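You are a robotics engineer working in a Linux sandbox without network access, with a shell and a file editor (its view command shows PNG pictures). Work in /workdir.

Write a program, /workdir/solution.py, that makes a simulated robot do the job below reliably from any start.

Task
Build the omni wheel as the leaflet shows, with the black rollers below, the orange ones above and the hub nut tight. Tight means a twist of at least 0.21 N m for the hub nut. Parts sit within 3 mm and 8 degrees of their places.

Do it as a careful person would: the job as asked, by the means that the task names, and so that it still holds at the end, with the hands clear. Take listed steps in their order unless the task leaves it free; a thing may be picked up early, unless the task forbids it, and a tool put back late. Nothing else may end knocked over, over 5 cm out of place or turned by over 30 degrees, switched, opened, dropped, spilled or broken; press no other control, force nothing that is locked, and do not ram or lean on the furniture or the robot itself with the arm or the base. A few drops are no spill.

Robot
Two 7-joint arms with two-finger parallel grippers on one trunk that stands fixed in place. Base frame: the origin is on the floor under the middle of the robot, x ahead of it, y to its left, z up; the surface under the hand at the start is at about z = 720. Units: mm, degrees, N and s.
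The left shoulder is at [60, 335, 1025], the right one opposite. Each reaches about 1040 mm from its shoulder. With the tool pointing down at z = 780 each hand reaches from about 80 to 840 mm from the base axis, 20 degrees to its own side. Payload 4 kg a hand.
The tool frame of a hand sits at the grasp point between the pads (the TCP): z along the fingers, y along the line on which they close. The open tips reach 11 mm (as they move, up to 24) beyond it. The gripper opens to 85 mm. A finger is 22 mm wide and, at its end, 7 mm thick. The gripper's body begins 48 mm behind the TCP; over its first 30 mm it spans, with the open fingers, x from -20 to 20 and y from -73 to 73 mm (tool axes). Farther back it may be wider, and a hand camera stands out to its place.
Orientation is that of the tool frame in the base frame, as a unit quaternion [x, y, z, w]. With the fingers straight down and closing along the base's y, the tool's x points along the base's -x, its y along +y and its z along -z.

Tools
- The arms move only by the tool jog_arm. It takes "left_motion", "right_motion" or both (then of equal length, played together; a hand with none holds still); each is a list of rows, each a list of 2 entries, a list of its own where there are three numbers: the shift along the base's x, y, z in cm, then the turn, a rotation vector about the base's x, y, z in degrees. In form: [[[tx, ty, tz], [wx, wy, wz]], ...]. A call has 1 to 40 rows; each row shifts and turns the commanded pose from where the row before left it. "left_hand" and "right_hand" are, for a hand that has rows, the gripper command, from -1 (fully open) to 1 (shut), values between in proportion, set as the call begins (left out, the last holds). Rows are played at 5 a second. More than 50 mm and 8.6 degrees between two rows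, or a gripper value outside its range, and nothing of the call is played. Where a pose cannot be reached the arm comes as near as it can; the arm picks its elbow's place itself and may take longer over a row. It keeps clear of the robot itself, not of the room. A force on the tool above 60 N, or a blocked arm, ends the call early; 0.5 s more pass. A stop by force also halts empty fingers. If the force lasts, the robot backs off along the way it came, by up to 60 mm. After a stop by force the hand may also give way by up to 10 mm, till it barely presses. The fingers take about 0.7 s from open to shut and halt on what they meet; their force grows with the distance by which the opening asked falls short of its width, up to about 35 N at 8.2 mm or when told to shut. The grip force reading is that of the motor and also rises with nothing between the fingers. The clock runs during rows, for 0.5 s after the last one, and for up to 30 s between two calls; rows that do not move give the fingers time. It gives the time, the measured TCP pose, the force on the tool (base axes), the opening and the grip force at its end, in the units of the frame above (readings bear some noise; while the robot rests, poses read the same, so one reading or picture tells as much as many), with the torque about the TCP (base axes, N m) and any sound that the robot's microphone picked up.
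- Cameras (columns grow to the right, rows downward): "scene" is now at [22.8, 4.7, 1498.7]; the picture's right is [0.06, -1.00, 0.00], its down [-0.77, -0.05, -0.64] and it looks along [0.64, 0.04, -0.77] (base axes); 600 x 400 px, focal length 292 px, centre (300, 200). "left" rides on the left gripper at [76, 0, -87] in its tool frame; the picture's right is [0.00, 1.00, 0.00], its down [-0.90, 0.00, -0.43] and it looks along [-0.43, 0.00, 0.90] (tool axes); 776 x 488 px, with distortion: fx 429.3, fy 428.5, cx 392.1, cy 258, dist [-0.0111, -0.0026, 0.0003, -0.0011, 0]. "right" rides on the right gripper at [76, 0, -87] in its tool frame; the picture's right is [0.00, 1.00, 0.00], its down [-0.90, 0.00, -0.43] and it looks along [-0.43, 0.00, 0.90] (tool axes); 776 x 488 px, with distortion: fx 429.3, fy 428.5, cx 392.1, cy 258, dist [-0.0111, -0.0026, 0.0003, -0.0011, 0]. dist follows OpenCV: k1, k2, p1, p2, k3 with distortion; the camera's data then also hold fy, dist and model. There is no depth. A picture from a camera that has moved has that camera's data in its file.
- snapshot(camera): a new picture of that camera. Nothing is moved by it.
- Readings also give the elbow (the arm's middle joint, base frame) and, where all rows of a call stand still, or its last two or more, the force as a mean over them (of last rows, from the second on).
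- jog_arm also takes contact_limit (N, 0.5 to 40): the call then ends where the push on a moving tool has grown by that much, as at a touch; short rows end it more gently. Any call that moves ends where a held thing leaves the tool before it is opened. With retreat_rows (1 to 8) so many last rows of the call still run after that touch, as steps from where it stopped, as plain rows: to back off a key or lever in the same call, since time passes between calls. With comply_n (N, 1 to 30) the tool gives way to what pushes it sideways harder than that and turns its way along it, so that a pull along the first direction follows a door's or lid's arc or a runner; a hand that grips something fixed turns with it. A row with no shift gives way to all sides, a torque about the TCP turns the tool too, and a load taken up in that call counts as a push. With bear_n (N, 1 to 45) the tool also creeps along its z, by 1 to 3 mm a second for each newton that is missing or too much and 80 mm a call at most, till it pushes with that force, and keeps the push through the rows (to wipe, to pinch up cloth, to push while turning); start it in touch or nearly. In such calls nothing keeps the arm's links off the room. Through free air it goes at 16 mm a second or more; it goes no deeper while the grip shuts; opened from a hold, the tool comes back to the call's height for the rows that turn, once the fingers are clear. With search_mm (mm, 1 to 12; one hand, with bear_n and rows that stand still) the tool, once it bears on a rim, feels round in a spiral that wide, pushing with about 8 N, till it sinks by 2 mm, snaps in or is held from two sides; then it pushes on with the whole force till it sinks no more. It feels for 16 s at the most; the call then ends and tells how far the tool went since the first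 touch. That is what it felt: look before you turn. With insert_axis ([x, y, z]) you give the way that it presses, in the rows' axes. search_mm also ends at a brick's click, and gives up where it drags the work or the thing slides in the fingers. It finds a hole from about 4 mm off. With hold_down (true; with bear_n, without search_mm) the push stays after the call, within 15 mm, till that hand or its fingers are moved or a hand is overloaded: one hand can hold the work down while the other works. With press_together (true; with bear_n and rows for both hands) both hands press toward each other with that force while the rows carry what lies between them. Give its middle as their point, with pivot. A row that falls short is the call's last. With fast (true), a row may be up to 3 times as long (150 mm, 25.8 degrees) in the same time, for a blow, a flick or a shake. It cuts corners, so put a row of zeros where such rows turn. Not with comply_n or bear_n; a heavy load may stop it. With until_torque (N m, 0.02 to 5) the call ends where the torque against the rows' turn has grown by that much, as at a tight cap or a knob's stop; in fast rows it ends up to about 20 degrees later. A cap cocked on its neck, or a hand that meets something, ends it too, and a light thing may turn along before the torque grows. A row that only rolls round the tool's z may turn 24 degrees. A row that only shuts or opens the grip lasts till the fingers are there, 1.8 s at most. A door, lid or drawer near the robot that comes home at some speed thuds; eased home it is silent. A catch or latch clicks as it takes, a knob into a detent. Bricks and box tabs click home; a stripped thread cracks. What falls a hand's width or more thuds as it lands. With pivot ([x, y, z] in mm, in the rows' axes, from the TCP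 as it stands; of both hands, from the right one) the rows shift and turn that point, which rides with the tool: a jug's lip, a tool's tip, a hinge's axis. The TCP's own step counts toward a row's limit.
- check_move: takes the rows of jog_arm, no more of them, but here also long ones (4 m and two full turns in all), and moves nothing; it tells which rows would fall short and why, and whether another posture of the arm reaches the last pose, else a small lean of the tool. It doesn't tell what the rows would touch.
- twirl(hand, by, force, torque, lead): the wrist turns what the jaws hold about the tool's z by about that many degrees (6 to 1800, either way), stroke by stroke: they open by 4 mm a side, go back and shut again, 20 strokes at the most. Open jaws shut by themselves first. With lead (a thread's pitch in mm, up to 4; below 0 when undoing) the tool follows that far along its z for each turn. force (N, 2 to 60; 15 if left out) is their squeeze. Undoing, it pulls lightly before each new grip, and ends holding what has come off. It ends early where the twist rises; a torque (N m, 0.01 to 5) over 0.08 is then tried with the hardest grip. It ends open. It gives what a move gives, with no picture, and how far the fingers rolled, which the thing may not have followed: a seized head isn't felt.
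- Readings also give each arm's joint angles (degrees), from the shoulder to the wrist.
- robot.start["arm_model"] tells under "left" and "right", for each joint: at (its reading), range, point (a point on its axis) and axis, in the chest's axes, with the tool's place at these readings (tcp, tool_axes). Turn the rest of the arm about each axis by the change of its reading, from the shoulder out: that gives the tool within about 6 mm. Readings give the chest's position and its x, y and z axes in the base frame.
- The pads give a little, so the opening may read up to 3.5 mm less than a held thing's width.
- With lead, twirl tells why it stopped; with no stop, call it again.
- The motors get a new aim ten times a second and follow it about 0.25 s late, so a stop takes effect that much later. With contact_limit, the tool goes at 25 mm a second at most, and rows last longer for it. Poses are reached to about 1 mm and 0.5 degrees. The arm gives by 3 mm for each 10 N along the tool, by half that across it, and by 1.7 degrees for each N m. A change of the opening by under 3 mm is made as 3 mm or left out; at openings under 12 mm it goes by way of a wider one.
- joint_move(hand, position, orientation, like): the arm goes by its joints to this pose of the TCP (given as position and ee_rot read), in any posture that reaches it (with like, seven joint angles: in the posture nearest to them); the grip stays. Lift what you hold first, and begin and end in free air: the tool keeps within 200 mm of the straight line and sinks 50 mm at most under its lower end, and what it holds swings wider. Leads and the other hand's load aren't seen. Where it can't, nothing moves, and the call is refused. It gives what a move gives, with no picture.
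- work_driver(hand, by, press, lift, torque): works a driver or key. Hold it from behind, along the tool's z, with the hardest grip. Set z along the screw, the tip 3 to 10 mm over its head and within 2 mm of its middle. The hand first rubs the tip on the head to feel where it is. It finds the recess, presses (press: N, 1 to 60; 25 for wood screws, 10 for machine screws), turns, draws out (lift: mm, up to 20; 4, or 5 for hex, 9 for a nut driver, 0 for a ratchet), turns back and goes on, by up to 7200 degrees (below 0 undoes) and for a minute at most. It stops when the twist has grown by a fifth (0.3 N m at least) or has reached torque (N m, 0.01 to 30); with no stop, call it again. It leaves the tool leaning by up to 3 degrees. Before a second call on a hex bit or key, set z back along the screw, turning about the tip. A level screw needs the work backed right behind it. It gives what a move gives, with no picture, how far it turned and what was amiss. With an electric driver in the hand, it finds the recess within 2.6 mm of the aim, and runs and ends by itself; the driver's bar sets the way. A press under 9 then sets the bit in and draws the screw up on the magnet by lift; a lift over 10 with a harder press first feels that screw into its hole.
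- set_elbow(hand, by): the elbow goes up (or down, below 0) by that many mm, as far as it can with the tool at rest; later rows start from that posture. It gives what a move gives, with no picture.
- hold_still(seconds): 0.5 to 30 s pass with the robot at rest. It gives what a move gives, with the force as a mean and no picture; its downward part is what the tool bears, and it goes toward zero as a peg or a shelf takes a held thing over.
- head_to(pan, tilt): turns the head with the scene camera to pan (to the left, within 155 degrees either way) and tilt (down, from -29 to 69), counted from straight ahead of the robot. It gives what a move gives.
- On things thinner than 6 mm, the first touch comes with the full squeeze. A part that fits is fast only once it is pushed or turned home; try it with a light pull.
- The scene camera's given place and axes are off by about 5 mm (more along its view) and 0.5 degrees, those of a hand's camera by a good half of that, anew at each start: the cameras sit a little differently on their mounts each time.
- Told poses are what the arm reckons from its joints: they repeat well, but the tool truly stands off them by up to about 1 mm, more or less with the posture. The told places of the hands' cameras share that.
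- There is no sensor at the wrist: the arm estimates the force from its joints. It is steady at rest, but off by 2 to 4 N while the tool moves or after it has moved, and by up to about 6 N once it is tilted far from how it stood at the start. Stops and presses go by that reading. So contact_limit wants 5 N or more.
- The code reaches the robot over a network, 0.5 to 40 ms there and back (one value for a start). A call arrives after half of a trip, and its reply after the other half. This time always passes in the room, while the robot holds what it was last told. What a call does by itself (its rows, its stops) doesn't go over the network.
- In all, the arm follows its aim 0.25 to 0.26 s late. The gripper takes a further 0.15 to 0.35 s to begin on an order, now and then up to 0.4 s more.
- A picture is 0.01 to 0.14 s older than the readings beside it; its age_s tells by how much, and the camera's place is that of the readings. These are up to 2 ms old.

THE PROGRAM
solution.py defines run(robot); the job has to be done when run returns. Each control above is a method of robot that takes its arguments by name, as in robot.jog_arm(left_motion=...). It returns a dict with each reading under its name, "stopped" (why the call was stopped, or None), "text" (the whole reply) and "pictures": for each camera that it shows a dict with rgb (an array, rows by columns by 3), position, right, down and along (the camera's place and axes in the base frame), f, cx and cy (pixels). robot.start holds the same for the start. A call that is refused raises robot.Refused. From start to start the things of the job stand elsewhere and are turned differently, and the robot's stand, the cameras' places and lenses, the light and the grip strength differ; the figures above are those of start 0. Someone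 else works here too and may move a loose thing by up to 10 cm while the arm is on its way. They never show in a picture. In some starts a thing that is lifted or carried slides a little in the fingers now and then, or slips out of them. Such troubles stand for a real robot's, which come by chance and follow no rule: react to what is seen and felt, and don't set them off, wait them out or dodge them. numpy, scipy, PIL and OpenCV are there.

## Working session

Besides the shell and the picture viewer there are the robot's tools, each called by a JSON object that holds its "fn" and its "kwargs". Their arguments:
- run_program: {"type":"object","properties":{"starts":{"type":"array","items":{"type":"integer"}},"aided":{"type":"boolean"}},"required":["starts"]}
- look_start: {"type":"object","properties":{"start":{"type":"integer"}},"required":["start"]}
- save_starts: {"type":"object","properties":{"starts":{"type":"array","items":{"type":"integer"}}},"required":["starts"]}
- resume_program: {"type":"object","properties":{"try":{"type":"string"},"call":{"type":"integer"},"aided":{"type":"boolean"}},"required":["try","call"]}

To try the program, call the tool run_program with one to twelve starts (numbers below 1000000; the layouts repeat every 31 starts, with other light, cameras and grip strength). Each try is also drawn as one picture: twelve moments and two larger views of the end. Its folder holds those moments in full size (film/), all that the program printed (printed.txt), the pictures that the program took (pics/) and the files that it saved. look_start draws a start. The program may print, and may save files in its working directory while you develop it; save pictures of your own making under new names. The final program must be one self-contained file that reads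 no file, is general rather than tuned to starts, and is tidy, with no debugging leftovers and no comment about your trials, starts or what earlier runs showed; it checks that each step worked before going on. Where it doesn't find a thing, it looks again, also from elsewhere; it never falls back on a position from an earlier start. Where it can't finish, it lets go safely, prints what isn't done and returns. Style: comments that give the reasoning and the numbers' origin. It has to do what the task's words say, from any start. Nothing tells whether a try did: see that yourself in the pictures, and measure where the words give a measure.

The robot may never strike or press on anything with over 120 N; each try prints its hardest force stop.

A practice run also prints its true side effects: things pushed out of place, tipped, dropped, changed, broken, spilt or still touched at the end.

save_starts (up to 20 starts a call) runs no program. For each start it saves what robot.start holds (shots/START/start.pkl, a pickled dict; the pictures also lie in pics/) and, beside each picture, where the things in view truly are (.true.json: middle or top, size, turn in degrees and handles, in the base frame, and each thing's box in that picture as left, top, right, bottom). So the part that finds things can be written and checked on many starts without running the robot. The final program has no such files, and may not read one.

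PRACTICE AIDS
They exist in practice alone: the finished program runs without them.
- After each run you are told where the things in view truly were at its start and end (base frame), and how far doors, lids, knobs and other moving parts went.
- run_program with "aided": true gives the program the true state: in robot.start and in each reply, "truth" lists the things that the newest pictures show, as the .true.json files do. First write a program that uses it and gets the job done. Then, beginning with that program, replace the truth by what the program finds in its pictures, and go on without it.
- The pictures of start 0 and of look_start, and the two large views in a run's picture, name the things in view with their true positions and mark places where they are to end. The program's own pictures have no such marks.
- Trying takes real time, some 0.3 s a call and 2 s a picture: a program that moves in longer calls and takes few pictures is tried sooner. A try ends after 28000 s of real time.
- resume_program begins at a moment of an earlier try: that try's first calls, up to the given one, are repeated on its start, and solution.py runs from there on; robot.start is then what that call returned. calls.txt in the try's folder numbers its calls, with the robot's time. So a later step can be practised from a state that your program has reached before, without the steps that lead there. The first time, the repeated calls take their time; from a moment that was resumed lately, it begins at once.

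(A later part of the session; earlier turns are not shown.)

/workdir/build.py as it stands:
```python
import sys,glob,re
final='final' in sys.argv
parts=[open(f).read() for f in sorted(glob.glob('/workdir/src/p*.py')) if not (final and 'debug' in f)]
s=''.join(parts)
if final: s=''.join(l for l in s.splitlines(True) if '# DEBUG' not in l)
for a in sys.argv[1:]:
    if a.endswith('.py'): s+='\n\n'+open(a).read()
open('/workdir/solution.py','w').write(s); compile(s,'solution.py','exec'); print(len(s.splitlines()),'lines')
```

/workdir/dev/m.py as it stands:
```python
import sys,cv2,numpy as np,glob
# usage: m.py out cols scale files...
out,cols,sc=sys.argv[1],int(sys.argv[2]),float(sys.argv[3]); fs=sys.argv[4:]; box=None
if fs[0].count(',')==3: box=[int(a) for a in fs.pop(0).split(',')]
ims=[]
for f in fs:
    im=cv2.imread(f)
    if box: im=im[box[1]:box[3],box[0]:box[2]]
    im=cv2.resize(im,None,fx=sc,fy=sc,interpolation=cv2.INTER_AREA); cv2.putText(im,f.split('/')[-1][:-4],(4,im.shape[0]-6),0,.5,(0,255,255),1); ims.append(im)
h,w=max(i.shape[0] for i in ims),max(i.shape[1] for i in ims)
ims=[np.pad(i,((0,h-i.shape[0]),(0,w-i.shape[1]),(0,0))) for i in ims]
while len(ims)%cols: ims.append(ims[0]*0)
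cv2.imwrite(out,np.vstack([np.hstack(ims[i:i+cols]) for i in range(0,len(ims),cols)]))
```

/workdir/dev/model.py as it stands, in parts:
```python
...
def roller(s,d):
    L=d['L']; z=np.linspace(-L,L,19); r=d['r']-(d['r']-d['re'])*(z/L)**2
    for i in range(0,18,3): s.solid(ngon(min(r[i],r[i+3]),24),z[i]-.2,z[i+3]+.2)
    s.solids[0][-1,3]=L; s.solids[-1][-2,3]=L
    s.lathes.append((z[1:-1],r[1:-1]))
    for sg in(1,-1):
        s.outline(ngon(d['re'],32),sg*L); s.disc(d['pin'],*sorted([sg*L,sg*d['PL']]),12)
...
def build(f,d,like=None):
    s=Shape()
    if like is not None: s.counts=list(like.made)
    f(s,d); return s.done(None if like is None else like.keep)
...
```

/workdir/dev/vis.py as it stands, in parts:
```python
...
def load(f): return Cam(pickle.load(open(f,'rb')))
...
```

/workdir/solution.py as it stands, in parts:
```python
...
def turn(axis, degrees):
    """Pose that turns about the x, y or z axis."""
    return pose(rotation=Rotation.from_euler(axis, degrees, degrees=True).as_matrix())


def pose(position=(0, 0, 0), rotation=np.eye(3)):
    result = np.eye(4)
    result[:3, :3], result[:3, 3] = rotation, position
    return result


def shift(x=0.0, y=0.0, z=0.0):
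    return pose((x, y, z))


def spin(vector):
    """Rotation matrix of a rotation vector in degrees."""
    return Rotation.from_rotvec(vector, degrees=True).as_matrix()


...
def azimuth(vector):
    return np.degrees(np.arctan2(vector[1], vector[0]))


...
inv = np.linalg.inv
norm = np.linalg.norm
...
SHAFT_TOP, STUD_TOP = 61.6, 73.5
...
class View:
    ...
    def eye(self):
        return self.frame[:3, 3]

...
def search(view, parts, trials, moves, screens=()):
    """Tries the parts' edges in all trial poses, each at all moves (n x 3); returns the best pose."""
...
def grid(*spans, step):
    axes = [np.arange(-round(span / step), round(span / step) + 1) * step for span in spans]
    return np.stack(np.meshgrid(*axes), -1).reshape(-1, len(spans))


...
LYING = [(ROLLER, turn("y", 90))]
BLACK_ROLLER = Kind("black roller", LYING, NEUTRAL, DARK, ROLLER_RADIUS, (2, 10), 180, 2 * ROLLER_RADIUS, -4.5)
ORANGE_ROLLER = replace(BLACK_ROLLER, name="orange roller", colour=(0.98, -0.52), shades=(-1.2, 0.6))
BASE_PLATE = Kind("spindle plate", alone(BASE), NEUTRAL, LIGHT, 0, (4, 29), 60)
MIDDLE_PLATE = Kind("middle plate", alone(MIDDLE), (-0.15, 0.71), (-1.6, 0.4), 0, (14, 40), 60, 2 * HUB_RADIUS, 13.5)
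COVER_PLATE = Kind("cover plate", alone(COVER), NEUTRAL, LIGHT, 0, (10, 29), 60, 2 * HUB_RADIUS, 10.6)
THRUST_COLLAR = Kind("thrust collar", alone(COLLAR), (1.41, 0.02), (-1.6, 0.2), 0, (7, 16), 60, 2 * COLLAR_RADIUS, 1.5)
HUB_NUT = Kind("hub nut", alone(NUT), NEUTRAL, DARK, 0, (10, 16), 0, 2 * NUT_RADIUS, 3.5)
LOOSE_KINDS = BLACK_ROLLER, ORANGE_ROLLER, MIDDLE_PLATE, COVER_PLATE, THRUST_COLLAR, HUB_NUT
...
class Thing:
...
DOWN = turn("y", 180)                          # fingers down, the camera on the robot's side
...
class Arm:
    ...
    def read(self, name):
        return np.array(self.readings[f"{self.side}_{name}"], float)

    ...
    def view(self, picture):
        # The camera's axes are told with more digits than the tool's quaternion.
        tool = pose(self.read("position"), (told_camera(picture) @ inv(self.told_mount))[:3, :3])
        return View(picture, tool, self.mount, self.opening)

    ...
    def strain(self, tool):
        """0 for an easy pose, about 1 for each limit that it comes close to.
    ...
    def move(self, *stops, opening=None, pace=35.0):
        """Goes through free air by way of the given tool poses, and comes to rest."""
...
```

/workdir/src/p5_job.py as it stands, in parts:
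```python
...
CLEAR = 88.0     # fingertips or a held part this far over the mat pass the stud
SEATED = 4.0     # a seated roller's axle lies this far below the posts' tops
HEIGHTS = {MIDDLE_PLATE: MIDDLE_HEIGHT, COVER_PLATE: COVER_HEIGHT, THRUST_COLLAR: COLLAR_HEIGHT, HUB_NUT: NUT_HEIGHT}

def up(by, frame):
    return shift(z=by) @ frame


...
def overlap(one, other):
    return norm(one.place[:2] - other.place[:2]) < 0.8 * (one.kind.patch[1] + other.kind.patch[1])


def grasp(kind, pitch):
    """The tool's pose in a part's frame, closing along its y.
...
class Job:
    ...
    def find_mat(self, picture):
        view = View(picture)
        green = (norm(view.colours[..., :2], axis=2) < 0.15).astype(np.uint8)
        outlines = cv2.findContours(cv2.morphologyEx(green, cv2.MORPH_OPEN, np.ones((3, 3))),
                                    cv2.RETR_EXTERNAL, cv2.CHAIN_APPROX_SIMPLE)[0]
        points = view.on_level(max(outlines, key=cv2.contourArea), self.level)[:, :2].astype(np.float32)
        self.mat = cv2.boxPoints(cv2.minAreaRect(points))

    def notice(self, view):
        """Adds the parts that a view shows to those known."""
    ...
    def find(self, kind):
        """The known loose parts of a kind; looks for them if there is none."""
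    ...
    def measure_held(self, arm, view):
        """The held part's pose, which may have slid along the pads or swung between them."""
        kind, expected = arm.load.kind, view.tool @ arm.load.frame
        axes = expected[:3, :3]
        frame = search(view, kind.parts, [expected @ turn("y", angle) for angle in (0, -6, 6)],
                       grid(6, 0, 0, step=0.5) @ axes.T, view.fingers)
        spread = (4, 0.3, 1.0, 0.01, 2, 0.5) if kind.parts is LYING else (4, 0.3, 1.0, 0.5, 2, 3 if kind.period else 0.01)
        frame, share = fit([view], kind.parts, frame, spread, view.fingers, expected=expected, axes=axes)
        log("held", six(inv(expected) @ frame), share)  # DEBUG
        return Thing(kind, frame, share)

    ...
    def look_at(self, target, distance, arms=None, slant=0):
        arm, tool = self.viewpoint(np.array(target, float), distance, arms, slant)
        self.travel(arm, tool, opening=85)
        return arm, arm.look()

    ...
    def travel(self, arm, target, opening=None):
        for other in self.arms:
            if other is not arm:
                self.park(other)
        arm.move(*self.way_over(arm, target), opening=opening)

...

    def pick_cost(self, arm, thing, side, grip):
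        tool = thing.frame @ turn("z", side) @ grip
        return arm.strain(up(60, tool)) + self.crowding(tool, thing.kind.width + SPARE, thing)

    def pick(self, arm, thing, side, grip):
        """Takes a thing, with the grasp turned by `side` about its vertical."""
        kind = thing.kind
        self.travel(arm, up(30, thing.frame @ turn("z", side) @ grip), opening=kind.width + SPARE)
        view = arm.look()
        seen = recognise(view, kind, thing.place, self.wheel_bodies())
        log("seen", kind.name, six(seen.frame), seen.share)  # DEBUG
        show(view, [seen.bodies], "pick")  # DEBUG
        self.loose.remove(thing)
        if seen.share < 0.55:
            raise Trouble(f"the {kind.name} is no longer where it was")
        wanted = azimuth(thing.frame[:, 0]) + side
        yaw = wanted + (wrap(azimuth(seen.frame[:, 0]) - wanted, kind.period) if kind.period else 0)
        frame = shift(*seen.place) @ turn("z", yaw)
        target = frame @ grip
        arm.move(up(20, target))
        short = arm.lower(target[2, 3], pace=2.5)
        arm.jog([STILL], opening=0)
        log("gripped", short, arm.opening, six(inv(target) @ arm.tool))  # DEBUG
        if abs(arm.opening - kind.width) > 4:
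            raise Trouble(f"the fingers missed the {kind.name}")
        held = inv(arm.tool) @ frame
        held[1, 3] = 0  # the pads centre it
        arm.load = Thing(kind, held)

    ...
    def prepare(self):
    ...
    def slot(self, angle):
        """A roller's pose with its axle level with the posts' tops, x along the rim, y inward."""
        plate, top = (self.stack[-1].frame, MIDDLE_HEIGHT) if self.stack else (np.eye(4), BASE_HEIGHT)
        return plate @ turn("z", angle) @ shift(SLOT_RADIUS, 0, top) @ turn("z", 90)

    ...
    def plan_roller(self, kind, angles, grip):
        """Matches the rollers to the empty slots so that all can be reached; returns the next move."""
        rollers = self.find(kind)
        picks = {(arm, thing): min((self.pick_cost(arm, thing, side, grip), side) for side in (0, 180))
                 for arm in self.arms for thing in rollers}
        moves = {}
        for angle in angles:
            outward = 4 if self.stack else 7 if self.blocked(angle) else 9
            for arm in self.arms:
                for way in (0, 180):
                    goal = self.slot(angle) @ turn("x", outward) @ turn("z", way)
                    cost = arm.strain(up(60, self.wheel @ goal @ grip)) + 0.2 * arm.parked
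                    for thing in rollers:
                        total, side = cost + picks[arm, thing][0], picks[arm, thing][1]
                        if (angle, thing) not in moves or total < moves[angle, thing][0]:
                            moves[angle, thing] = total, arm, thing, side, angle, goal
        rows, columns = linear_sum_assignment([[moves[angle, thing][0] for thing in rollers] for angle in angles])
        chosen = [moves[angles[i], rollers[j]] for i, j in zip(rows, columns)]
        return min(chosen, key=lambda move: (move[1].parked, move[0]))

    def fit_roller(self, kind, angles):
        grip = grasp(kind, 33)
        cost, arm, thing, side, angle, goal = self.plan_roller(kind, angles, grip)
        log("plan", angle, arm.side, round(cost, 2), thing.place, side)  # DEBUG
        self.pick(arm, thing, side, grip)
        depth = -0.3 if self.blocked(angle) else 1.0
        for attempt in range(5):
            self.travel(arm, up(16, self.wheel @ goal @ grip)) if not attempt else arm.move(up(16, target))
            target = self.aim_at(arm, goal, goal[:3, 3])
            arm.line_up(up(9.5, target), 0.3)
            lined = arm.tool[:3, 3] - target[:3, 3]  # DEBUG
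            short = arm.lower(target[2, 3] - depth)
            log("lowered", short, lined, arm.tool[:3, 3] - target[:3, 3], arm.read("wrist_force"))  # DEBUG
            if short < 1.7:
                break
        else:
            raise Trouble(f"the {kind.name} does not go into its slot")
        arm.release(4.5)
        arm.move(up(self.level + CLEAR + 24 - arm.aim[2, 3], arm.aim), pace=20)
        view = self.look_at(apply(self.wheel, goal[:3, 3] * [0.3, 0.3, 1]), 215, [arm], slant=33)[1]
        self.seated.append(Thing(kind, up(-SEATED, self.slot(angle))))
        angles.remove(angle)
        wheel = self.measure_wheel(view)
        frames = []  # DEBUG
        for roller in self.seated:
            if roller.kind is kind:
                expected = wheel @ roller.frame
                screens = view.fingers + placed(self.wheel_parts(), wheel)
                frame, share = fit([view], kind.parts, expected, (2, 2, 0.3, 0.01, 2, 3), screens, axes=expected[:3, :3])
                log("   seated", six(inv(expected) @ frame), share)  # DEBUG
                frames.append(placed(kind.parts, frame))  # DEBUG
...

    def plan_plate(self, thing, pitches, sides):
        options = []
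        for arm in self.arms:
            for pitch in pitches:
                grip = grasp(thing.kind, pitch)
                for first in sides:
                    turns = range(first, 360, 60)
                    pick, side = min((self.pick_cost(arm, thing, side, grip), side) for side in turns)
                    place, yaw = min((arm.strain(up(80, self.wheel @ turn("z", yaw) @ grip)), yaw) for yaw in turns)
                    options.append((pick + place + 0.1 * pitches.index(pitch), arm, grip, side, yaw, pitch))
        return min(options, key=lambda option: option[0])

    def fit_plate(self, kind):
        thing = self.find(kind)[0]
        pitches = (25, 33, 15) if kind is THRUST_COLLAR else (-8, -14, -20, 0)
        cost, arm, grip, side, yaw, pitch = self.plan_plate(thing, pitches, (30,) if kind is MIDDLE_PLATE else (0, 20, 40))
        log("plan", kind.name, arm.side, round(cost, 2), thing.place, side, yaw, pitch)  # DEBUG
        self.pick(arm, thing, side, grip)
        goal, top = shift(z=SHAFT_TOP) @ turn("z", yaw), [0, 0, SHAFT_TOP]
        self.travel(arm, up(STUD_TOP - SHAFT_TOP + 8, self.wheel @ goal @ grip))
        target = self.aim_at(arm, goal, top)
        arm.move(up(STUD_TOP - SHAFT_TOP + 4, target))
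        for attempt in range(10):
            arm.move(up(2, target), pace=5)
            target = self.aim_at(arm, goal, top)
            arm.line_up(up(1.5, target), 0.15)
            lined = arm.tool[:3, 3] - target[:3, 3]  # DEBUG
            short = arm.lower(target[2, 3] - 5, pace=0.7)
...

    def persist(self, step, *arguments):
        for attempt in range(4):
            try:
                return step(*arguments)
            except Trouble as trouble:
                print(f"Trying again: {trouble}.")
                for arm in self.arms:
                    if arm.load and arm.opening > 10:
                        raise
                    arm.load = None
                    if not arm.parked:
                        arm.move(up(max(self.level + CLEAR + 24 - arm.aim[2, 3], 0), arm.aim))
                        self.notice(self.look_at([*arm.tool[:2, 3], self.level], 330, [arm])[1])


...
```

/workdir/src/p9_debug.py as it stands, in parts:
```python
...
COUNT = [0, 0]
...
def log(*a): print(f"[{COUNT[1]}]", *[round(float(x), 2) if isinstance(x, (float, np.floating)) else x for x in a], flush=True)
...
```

View /workdir/pics/m.png

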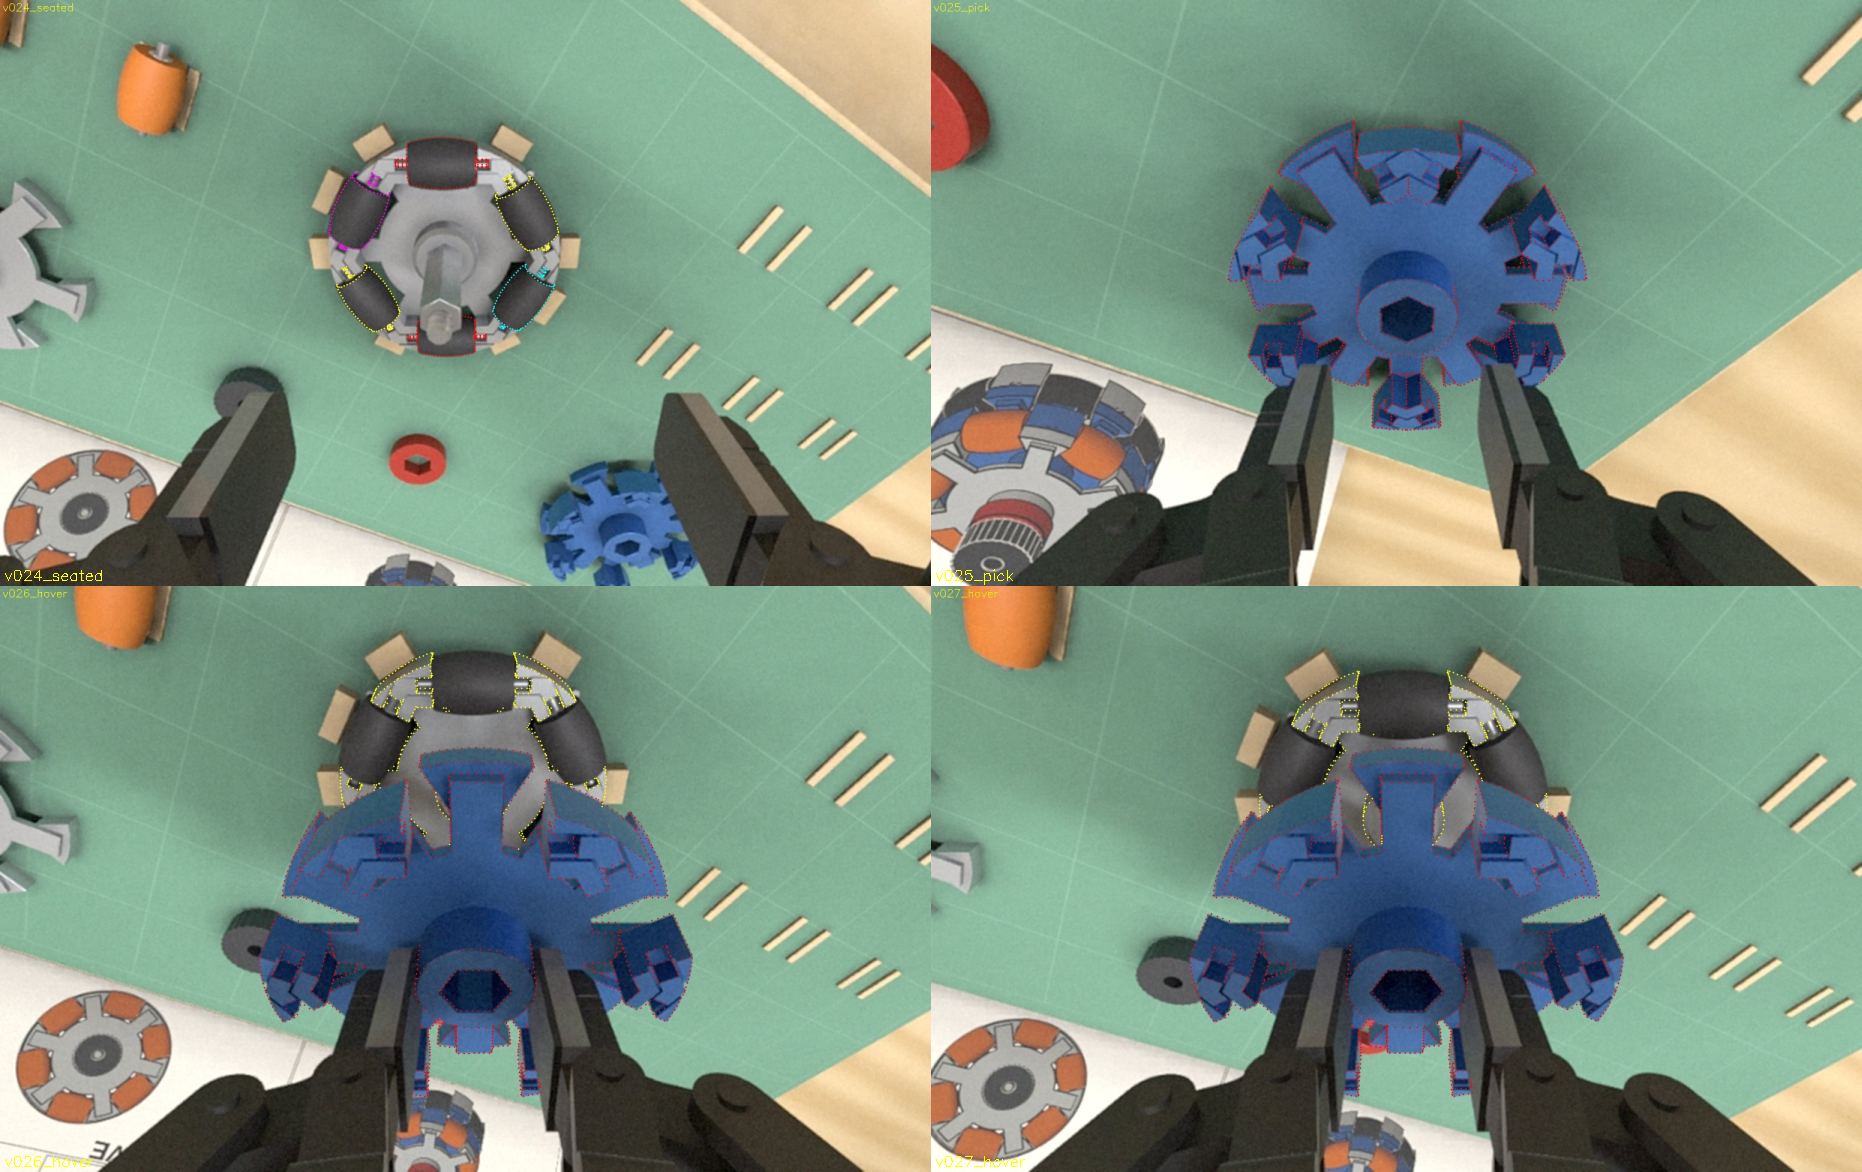

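```bash
nproc; cd /workdir/runs/011_start0; ls -l --time-style=+%T v*.jpg | awk '{print $6,$7}' | head -30 | paste - - -; sed -n 120,131p calls.txt | cut -c1-150; ls pics | wc -l; du -sh .
```

```text
2
14:02:28 v001_notice.jpg	14:02:40 v002_notice.jpg	14:02:53 v003_pick.jpg
14:03:08 v004_hover.jpg	14:03:26 v005_seated.jpg	14:03:34 v006_pick.jpg
14:03:49 v007_hover.jpg	14:04:11 v008_seated.jpg	14:04:21 v009_pick.jpg
14:04:30 v010_notice.jpg	14:04:37 v011_pick.jpg	14:04:49 v012_hover.jpg
14:05:14 v013_seated.jpg	14:05:21 v014_pick.jpg	14:05:35 v015_hover.jpg
14:05:55 v016_seated.jpg	14:06:10 v017_pick.jpg	14:06:31 v018_notice.jpg
14:06:38 v019_pick.jpg	14:06:52 v020_hover.jpg	14:07:13 v021_seated.jpg
14:07:22 v022_pick.jpg	14:07:42 v023_hover.jpg	14:08:17 v024_seated.jpg
14:08:24 v025_pick.jpg	14:08:36 v026_hover.jpg	14:08:43 v027_hover.jpg
14:08:58 v028_hover.jpg	14:09:34 v029_hover.jpg	14:09:46 v030_hover.jpg
120 239.8 s jog_arm
121 242.2 s jog_arm
122 243.3 s jog_arm
123 245.2 s jog_arm
124 248.6 s jog_arm
125 248.6 s snapshot
126 252.8 s jog_arm
127 252.9 s snapshot
128 255.7 s jog_arm
129 257.9 s jog_arm
130 259.0 s jog_arm
131 262.1 s jog_arm
80
48M	.
```

```bash
cd /workdir && python3 - <<'E'
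s=open('src/p5_job.py').read()
def rep(a,b,cnt=1):
    global s
    assert s.count(a)>=1,a
    s=s.replace(a,b)
rep('''        kind, expected = arm.load.kind, view.tool @ arm.load.frame
        axes = expected[:3, :3]
        frame = search(view, kind.parts, [expected @ turn("y", angle) for angle in (0, -6, 6)],
                       grid(6, 0, 0, step=0.5) @ axes.T, view.fingers)
''','''        kind, expected = arm.load.kind, view.tool @ arm.load.frame
        closing = view.tool[:3, 1]
        axes = Rotation.align_vectors([closing, [0, 0, 1]], np.eye(3)[1:], [np.inf, 1])[0].as_matrix()
        swung = [pose(expected[:3, 3], spin(angle * closing) @ expected[:3, :3]) for angle in (0, -6, 6)]
        frame = search(view, kind.parts, swung, grid(6, 0, 0, step=0.5) @ axes.T, view.fingers)
''')
rep('''    def pick_cost(self, arm, thing, side, grip):
        tool = thing.frame @ turn("z", side) @ grip
''','''    def pick_cost(self, arm, thing, grip):
        tool = thing.frame @ grip
''')
rep('''    def pick(self, arm, thing, side, grip):
        """Takes a thing, with the grasp turned by `side` about its vertical."""
        kind = thing.kind
        self.travel(arm, up(30, thing.frame @ turn("z", side) @ grip)''','''    def pick(self, arm, thing, grip):
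        """Takes a thing; `grip` is the tool's pose in its frame."""
        kind = thing.kind
        self.travel(arm, up(30, thing.frame @ grip)''')
rep("wanted = azimuth(thing.frame[:, 0]) + side","wanted = azimuth(thing.frame[:, 0])")
rep("min((self.pick_cost(arm, thing, side, grip), side) for side in (0, 180))",'min((self.pick_cost(arm, thing, turn("z", side) @ grip), side) for side in (0, 180))')
rep('''        self.pick(arm, thing, side, grip)
        depth''','''        self.pick(arm, replace(thing, frame=thing.frame @ turn("z", side)), grip)
        depth''')
rep("        self.loose.remove(thing)\n","        self.loose = [other for other in self.loose if not overlap(other, thing)]\n")
old=s[s.index('    def plan_plate('):s.index('        self.travel(arm, up(STUD_TOP - SHAFT_TOP + 8')]
rep(old,'''    def plan_plate(self, thing, pitches, sides):
        options = []
        for arm in self.arms:
            for pitch in pitches:
                for first in sides:
                    grips = {side: turn("z", side) @ grasp(thing.kind, pitch) for side in range(first, 360, 60)}
                    pick, side = min((self.pick_cost(arm, thing, grips[side]), side) for side in grips)
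                    place, yaw = min((arm.strain(up(80, self.wheel @ grips[yaw])), yaw) for yaw in grips)
                    options.append((pick + place + 0.1 * pitches.index(pitch), arm, grips[side], yaw - side, side, pitch))
        return min(options, key=lambda option: option[0])

    def fit_plate(self, kind):
        thing = self.find(kind)[0]
        pitches = (25, 33, 15) if kind is THRUST_COLLAR else (-8, -14, -20, 0)
        cost, arm, grip, yaw, side, pitch = self.plan_plate(thing, pitches, (30,) if kind is MIDDLE_PLATE else (0, 20, 40))
        log("plan", kind.name, arm.side, round(cost, 2), thing.place, side, yaw, pitch)  # DEBUG
        self.pick(arm, thing, grip)
        goal, top = shift(z=SHAFT_TOP) @ turn("z", yaw), [0, 0, SHAFT_TOP]
''')
rep('''    def fit_roller(self, kind, angles):
        grip = grasp(kind, 33)
''','''    def fit_roller(self, kind):
        grip = grasp(kind, 33)
        angles = [angle for angle in range(0 if self.stack else 30, 360, 60)
                  if not any(norm(roller.place - self.slot(angle)[:3, 3]) < 10 for roller in self.seated)]
''')
rep("        angles.remove(angle)\n","")
old=s[s.index('    def persist('):]
rep(old,'''    def work(self):
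        failures = 0
        while (done := len(self.seated) + len(self.stack)) < len(ORDER):
            checkpoint(self)  # DEBUG
            kind = ORDER[done]
            try:
                (self.fit_roller if kind.parts is LYING else self.fit_plate)(kind)
            except Trouble as trouble:
                print(f"Trying again: {trouble}.")
                failures += 1
                for arm in self.arms:
                    if arm.load and arm.opening > 10 or failures > 5:
                        raise
                    arm.load = None
                    if not arm.parked:
                        arm.move(up(max(self.level + CLEAR + 24 - arm.aim[2, 3], 0), arm.aim))
                        self.notice(self.look_at([*arm.tool[:2, 3], self.level], 330, [arm])[1])


def run(robot):
    job = Job(robot)
    job.prepare()
    job.work()
''')
rep("HEIGHTS = {","ORDER = [BLACK_ROLLER] * 6 + [MIDDLE_PLATE] + [ORANGE_ROLLER] * 6 + [COVER_PLATE, THRUST_COLLAR]\nHEIGHTS = {")
open('src/p5_job.py','w').write(s)
E
cat >> src/p9_debug.py <<'E'
KINDS = {k.name: k for k in (*LOOSE_KINDS, BASE_PLATE)}
def pack(v):
    if isinstance(v, Thing): return ("THING", v.kind.name, v.frame, v.share)
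    if isinstance(v, list): return [pack(x) for x in v]
    return v
def unpack(v):
    if isinstance(v, tuple) and len(v) == 4 and isinstance(v[0], str) and v[0] == "THING": return Thing(KINDS[v[1]], v[2], v[3])
    if isinstance(v, list): return [unpack(x) for x in v]
    return v
def checkpoint(job):
    import pickle
    d = dict(job={k: pack(v) for k, v in vars(job).items() if k not in ("robot", "arms")},
             arms=[{k: pack(v) for k, v in vars(a).items() if k not in ("robot", "readings")} for a in job.arms],
             readings={k: v for k, v in job.arms[0].readings.items() if k not in ("pictures", "truth")})
    pickle.dump(d, open(f"state{COUNT[1]}.pkl", "wb"))
def restore(robot, run, call):
    import pickle, glob
    d = pickle.load(open(glob.glob(f"/workdir/runs/{run}*/state{call}.pkl")[0], "rb"))
    job = Job.__new__(Job); job.robot = robot; job.arms = []
    vars(job).update({k: unpack(v) for k, v in d["job"].items()})
    readings = dict(d["readings"]); readings.update(robot.start)
    for a in d["arms"]:
        arm = Arm.__new__(Arm); arm.robot, arm.readings = robot, readings
        vars(arm).update({k: unpack(v) for k, v in a.items()}); job.arms.append(arm)
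    COUNT[1] = call
    return job
E
cat > res.sh <<'E'
#!/bin/bash
# res.sh RUN CALL [extra python lines file]
cd /workdir
printf 'def run(robot):\n    job = restore(robot, "%s", %s)\n    %s\n' "$1" "$2" "${3:-job.work()}" > dev/resume.py
python3 build.py dev/resume.py
E
chmod +x res.sh; python3 build.py && cd runs/011_start0 && python3 - <<'E'
exec(open('/workdir/solution.py').read())
import pickle,types
st=pickle.load(open('/workdir/shots/0/start.pkl','rb'))
job=Job(types.SimpleNamespace(start=st))
job.find_mat(st['pictures']['scene'])
for a,f in zip(job.arms,('v024_seated.pkl','v005_seated.pkl')):
    d=pickle.load(open(f,'rb')); a.mount=inv(d['tool'])@d['frame']
    a.aim=d['tool']
job.arms[1].aim=shift(330,-500,940)@turn('z',-90)@DOWN; job.arms[1].parked=True
job.wheel=shift(642.5,-10.5,740.5); job.level=739.8
job.seated=[Thing(BLACK_ROLLER,up(-4,job.slot(a))) for a in range(30,360,60)]
job.loose=[Thing(ORANGE_ROLLER,shift(x,y,749.6)) for x in(565,637) for y in(-135,-195,-255)]+[Thing(k,shift(x,y,740)) for k,x,y in((MIDDLE_PLATE,747,170),(COVER_PLATE,747,-190),(THRUST_COLLAR,762,38),(HUB_NUT,762,-58))]
COUNT[1]=125; checkpoint(job)
E
cd /workdir; ./res.sh 011 125
```

```text
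1193 lines
1198 lines
```

{"fn": "resume_program", "kwargs": {"try": "runs/011_start0", "call": 125}}

```text
start 0: the program crashed; ended at 524 s after 149 calls; force stops 0; side effects: om top is still touched; picture: runs/012_start0/film.png
truly, at the start (base frame, mm): black roller middle [565.0, 115.0, 750.0], turned -90.0 degrees; black roller middle [565.0, 175.0, 750.0], turned -90.0 degrees; black roller middle [565.0, 235.0, 750.0], turned -90.0 degrees; black roller middle [637.0, 115.0, 750.0], turned -90.0 degrees; black roller middle [637.0, 175.0, 750.0], turned -90.0 degrees; black roller middle [637.0, 235.0, 750.0], turned -90.0 degrees; orange roller middle [565.0, -135.0, 750.0], turned -90.0 degrees; orange roller middle [565.0, -195.0, 750.0], turned -90.0 degrees; orange roller middle [565.0, -255.0, 750.0], turned -90.0 degrees; orange roller middle [637.0, -135.0, 750.0], turned -90.0 degrees; orange roller middle [637.0, -195.0, 750.0], turned -90.0 degrees; orange roller middle [637.0, -255.0, 750.0], turned -90.0 degrees; middle plate middle [747.0, 170.0, 752.0], turned -90.0 degrees; cover plate middle [747.0, -190.0, 748.0], turned -90.0 degrees; thrust collar middle [762.0, 38.0, 744.0], turned -90.0 degrees; hub nut middle [762.0, -58.0, 747.0], turned -90.0 degrees
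truly, at the end (base frame, mm): black roller middle [642.0, -50.0, 751.0], turned -90.0 degrees; black roller middle [642.0, 30.0, 751.0], turned -90.0 degrees; black roller middle [677.0, 10.0, 751.0], turned -150.0 degrees; black roller middle [677.0, -30.0, 751.0], turned -30.0 degrees; black roller middle [608.0, -30.0, 751.0], turned 30.0 degrees; black roller middle [608.0, 10.0, 751.0], turned 150.0 degrees; orange roller middle [682.0, -10.0, 776.0], turned 179.0 degrees; orange roller middle [602.0, -10.0, 776.0], turned 179.0 degrees; orange roller middle [662.0, 25.0, 776.0], turned -121.0 degrees; orange roller middle [622.0, 25.0, 776.0], turned -60.0 degrees; orange roller middle [661.0, -44.0, 776.0], turned -60.0 degrees; orange roller middle [622.0, -44.0, 776.0], turned -121.0 degrees; middle plate middle [642.0, -10.0, 767.0], turned -90.0 degrees; cover plate middle [642.0, -10.0, 792.0], turned 27.0 degrees; thrust collar middle [762.0, 38.0, 744.0], turned -90.0 degrees; hub nut middle [762.0, -58.0, 747.0], turned -90.0 degrees
.78
[218] wheel [641.86  -9.92 740.9    0.34  -0.13  -0.34] 0.79
[226] lowered 0.08 [-0.21  0.11  9.58] [ 0.29 -0.29 -0.92] [ 0.2  2.2 -1. ]
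[230] wheel [641.64 -11.01 740.94  -0.22   0.11  -0.54] 0.77
[230]    seated [-0.78 -0.03  0.06 -0.    1.87  0.96] 0.76
[230]    seated [ 0.34 -0.62  0.09 -0.   -1.04 -0.57] 0.77
[230]    seated [ 0.57 -0.22  0.1   0.   -1.25 -0.47] 0.79
[230]    seated [-0.44 -0.17  0.11 -0.    0.94 -0.5 ] 0.95
[230]    seated [-0.76  0.15  0.1  -0.    1.54  0.08] 0.77
[230] plan 240 right 1.49 [ 637.  -255.   749.6] 180
[233] seen orange roller [ 636.69 -255.03  750.39   -0.     -0.      0.06] 0.72
[236] gripped -0.01 18.7 [ 0.25 -0.23  0.3   0.14 -0.01 -0.14]
[238] held [ 0.03 -0.05  0.39 -0.    0.58  0.62] 0.7
[238] wheel [641.41  -9.76 739.97  -0.02  -0.08  -0.3 ] 0.72
[240] lowered -0.77 [0.03 0.06 9.63] [ 0.13 -0.04 -1.77] [ 0.  -1.4  1.9]
[244] wheel [641.74  -9.66 740.46   0.19  -0.03  -0.28] 0.71
[244]    seated [ 0.54 -0.3   0.1   0.   -0.45  0.71] 0.69
[244]    seated [-0.14 -0.55  0.08  0.    0.44 -0.38] 0.8
[244]    seated [-0.44  0.09  0.04 -0.    0.01  0.18] 0.67
[244]    seated [ 0.22  0.16  0.08 -0.   -0.6  -0.14] 0.67
[244]    seated [ 0.04 -0.24  0.05 -0.   -1.07  0.1 ] 0.82
[244]    seated [ 0.    0.05  0.03 -0.    1.   -0.35] 0.78
[244] plan cover plate right 0.1 [ 747. -190.  740.] 340 -240 -14
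[246] seen cover plate [ 746.99 -189.69  740.06   -0.06   -0.09    0.12] 0.88
[249] gripped -0.74 27.6 [-0.17  0.77 -0.02 -0.07 -0.34 -0.02]
[252] held [ 0.85 -0.28 -0.19 -1.83 -5.89  0.22] 0.3
[252] wheel [641.5   -9.68 740.2   -0.23   0.15  -0.23] 0.73
[255] held [ 0.8  -0.29 -0.75 -1.43 -4.82 -0.01] 0.32
[255] wheel [641.54  -9.61 740.34  -0.07   0.2   -0.23] 0.74
[273] entered 0.49 [-0.48  0.21  1.19] [-0.48  0.61 -4.51] [-2.8  0.9  2.6]
[274] lowered 6.39 [ -0.08  -0.09 -16.21] [-0.6  0.2  1.2]
Trying again: not down.
Traceback (most recent call last):
  File "solution.py", line 1198, in run
    job.work()
    ~~~~~~~~^^
  File "solution.py", line 1122, in work
    (self.fit_roller if kind.parts is LYING else self.fit_plate)(kind)
    ~~~~~~~~~~~~~~~~~~~~~~~~~~~~~~~~~~~~~~~~~~~~~~~~~~~~~~~~~~~~^^^^^^
  File "solution.py", line 1105, in fit_plate
    raise Trouble("not down")
<run_path>.Trouble: not down
```

```bash
cd /workdir/runs/012_start0 && grep -v "^\[[0-9]*\]    seated" printed.txt | sed -n 1,48p | cut -c1-130;  cut -c1-300 trace.txt | sed -e 's/M \[[^]]*\]//' | awk '($1>=247 && $1<=257 || $1>=272)'; python3 ../../dev/m.py ../../pics/m.png 2 0.6 $(ls v*seated.jpg | tail -1) $(ls v*pick.jpg | tail -1) $(ls v*hover.jpg | tail -2)
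```

```text
[125] plan middle plate left 0.11 [747. 170. 740.] 30 0 -14
[127] seen middle plate [747.65 169.93 740.73  -0.07  -0.17  -0.22] 0.8
[130] gripped -0.21 28.1 [ 0.31  0.52  0.04  0.11  0.12 -0.12]
[132] held [-0.26 -0.15  0.04 -0.13 -0.22 -0.  ] 0.78
[132] wheel [642.47 -10.44 740.72   0.1   -0.17  -0.33] 0.81
[135] held [-0.27 -0.15  0.03 -0.14 -0.21 -0.  ] 0.77
[135] wheel [642.24 -10.6  740.85   0.06  -0.05  -0.3 ] 0.81
[146] entered -0.6 [0.14 0.11 1.6 ] [ 0.14  0.21 -5.6 ] [ 1.1  1.6 -0.9]
[147] lowered 0.1 [ -0.06   0.21 -47.1 ] [-0.4  1.3 -0.2]
[151] wheel [643.11 -10.3  740.29   0.1   -0.3   -0.26] 0.77
[151] seated [-0.31 -0.41  0.43 -0.08 -0.18  0.11] 0.82
[151] plan 0 left 0.13 [ 565.  -135.   749.6] 180
[153] seen orange roller [ 564.74 -135.78  750.58    0.     -0.03   -0.33] 0.75
[156] gripped -0.7 18.7 [ 0.01 -0.25  0.96  0.05  0.1   0.16]
[158] held [-0.01 -0.32  0.6   0.    0.83  0.43] 0.75
[158] wheel [642.18 -10.06 740.34   0.03  -0.03  -0.21] 0.79
[164] lowered -0.34 [ 0.36 -0.03  8.96] [ 0.76 -0.23 -1.34] [0.3 0.4 1.2]
[168] wheel [643.02 -10.28 740.81  -0.06  -0.28  -0.28] 0.8
[168] plan 120 left 0.07 [ 637.  -135.   749.6] 180
[170] seen orange roller [ 636.74 -135.85  750.73    0.     -0.04   -0.22] 0.7
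[173] gripped -0.75 18.5 [-0.48 -0.52  0.58  0.2   0.24 -0.04]
[175] held [-0.4   0.43  0.36 -0.   -0.23 -0.35] 0.73
[175] wheel [641.46 -10.79 740.72   0.05   0.08  -0.2 ] 0.76
[181] lowered -0.68 [0.24 0.04 9.22] [-0.06  0.14 -1.68] [ 1.7  1.4 -0.5]
[185] wheel [641.71 -11.53 740.7   -0.29   0.04  -0.24] 0.76
[185] plan 180 left 0.41 [ 565.  -195.   749.6] 180
[187] seen orange roller [ 564.73 -195.82  750.71   -0.     -0.02   -0.33] 0.69
[190] gripped -0.53 17.9 [-0.01  0.61  0.63 -0.28  0.25  0.07]
[192] held [ 0.03 -0.37  0.12  0.    0.94  0.23] 0.8
[192] wheel [642.44  -9.76 741.06   0.19  -0.25   0.03] 0.78
[194] lowered -1.07 [0.04 0.12 9.33] [ 0.44 -0.18 -2.07] [1.6 1.3 1.1]
[198] wheel [643.13 -10.35 740.55  -0.03  -0.41  -0.31] 0.76
[198] plan 300 left 0.63 [ 637.  -195.   749.6] 180
[200] seen orange roller [ 636.93 -195.67  750.48   -0.     -0.01   -0.18] 0.73
[203] gripped -0.1 18.7 [-0.5   0.05 -0.09 -0.01  0.1  -0.19]
[205] held [ 0.5   0.3  -0.13  0.   -0.2   0.13] 0.72
[205] wheel [641.75 -10.32 740.94   0.1   -0.06  -0.2 ] 0.72
[207] lowered 0.2 [0.17 0.11 9.3 ] [ 0.27 -0.09 -0.8 ] [0.9 1.3 0.4]
[211] wheel [641.79 -10.73 741.03  -0.18   0.04  -0.34] 0.75
[211] plan 60 left 1.75 [ 565.  -255.   749.6] 180
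[213] seen orange roller [ 564.94 -255.73  750.92   -0.     -0.01   -0.37] 0.71
[216] gripped -0.24 17.9 [-0.06  0.31 -0.59  0.14 -0.01 -0.09]
[218] held [ 0.05 -0.04  0.33  0.   -0.39  0.63] 0.78
[218] wheel [641.86  -9.92 740.9    0.34  -0.13  -0.34] 0.79
[226] lowered 0.08 [-0.21  0.11  9.58] [ 0.29 -0.29 -0.92] [ 0.2  2.2 -1. ]
[230] wheel [641.64 -11.01 740.94  -0.22   0.11  -0.54] 0.77
[230] plan 240 right 1.49 [ 637.  -255.   749.6] 180
[233] seen orange roller [ 636.69 -255.03  750.39   -0.     -0.      0.06] 0.72
247 r jog_arm 4 {} t 486.0 [ 747.7 -189.5  793.9] F [-0.5 -1.8  2.3]  o 37.7 J [  3  63 -30  58  42  57 123] model [642 -29  54 129] E [ 432 -316 1221] 
248 r jog_arm 8 {'contact_limit': 7} t 488.1 [ 747.8 -188.6  774.6] F [-0.3 -0.7  2.9]  o 37.7 J [  3  64 -29  59  43  55 122] model [642 -30  52 128] E [ 437 -314 1211] 
249 r jog_arm 1 {'right_hand': 0.9929411764705882} t 489.3 [ 747.9 -189.2  775.4] F [-0.1 -1.9  5.3]  o 27.6 J [  3  64 -29  59  43  55 122] model [641 -30  52 128] E [ 437 -314 1212] 
250 r jog_arm 40 {} t 497.8 [642.2  -8.7 855.6] F [-0.2 -1.4  1.1]  o 27.3 J [ 25  56   7  54 -21  69 -94] model [ 658   -2   67 -106] E [ 377 -186 1262] 
251 r jog_arm 1 {} t 498.5 [642.2  -8.7 855.8] F [-0.2 -1.4  1.1]  o 27.3 J [ 25  56   7  54 -21  69 -94] model [ 658   -2   67 -106] E [ 377 -186 1262] 
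252 r snapshot  {'camera': 'right'} t None [642.2  -8.7 855.8] F [-0.2 -1.4  1.1]  o 27.3 J [ 25  56   7  54 -21  69 -94] model [ 658   -2   67 -106] E [ 377 -186 1262] 
253 r jog_arm 4 {} t 500.5 [641.4  -5.5 853. ] F [-2.  -0.8  0.7]  o 27.3 J [ 29  57  10  51 -17  71 -99] model [ 668   -7   70 -111] E [ 370 -163 1254] 
254 r jog_arm 6 {} t 502.2 [641.5  -5.2 838.4] F [-0.9 -0.4  0.8]  o 27.3 J [ 29  58  10  52 -18  69 -98] model [ 665   -7   69 -111] E [ 373 -161 1249] 
255 r snapshot  {'camera': 'right'} t None [641.5  -5.2 838.4] F [-0.9 -0.4  0.8]  o 27.3 J [ 29  58  10  52 -18  69 -98] model [ 665   -7   69 -111] E [ 373 -161 1249] 
256 r jog_arm 4 {} t 504.1 [641.6  -6.3 839.2] F [-0.7 -0.2  0.1]  o 27.3 J [ 29  57  10  53 -18  69 -97] model [ 663   -7   68 -110] E [ 374 -165 1251] 
257 r jog_arm 2 {} t 505.1 [641.6  -6.7 839.2] F [-1.2 -0.8  0.6]  o 27.3 J [ 28  57   9  53 -18  68 -97] model [ 662   -6   68 -110] E [ 375 -167 1252] 
272 r jog_arm 2 {} t 519.2 [640.6  -6.4 839.1] F [-1.4 -1.3  1.3]  o 27.3 J [ 28  57   9  54 -18  68 -97] model [ 661   -7   67 -110] E [ 373 -166 1253] 
273 r jog_arm 10 {'contact_limit': 7} t 521.8 [640.6  -6.  833.4] F [-2.8  0.9  2.6]  o 27.3 J [ 28  58   9  54 -18  68 -97] model [ 660   -6   66 -110] E [ 375 -166 1250] 
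274 r jog_arm 9 {'contact_limit': 7} t 524.4 [641.   -6.7 821.7] F [-0.6  0.2  1.2]  o 27.3 J [ 28  58   9  55 -18  66 -96] model [ 658   -6   65 -110] E [ 377 -165 1247] stopped in row 9 (right hand): the force on the tool changed by as much as was asked; the commanded pose now li
```

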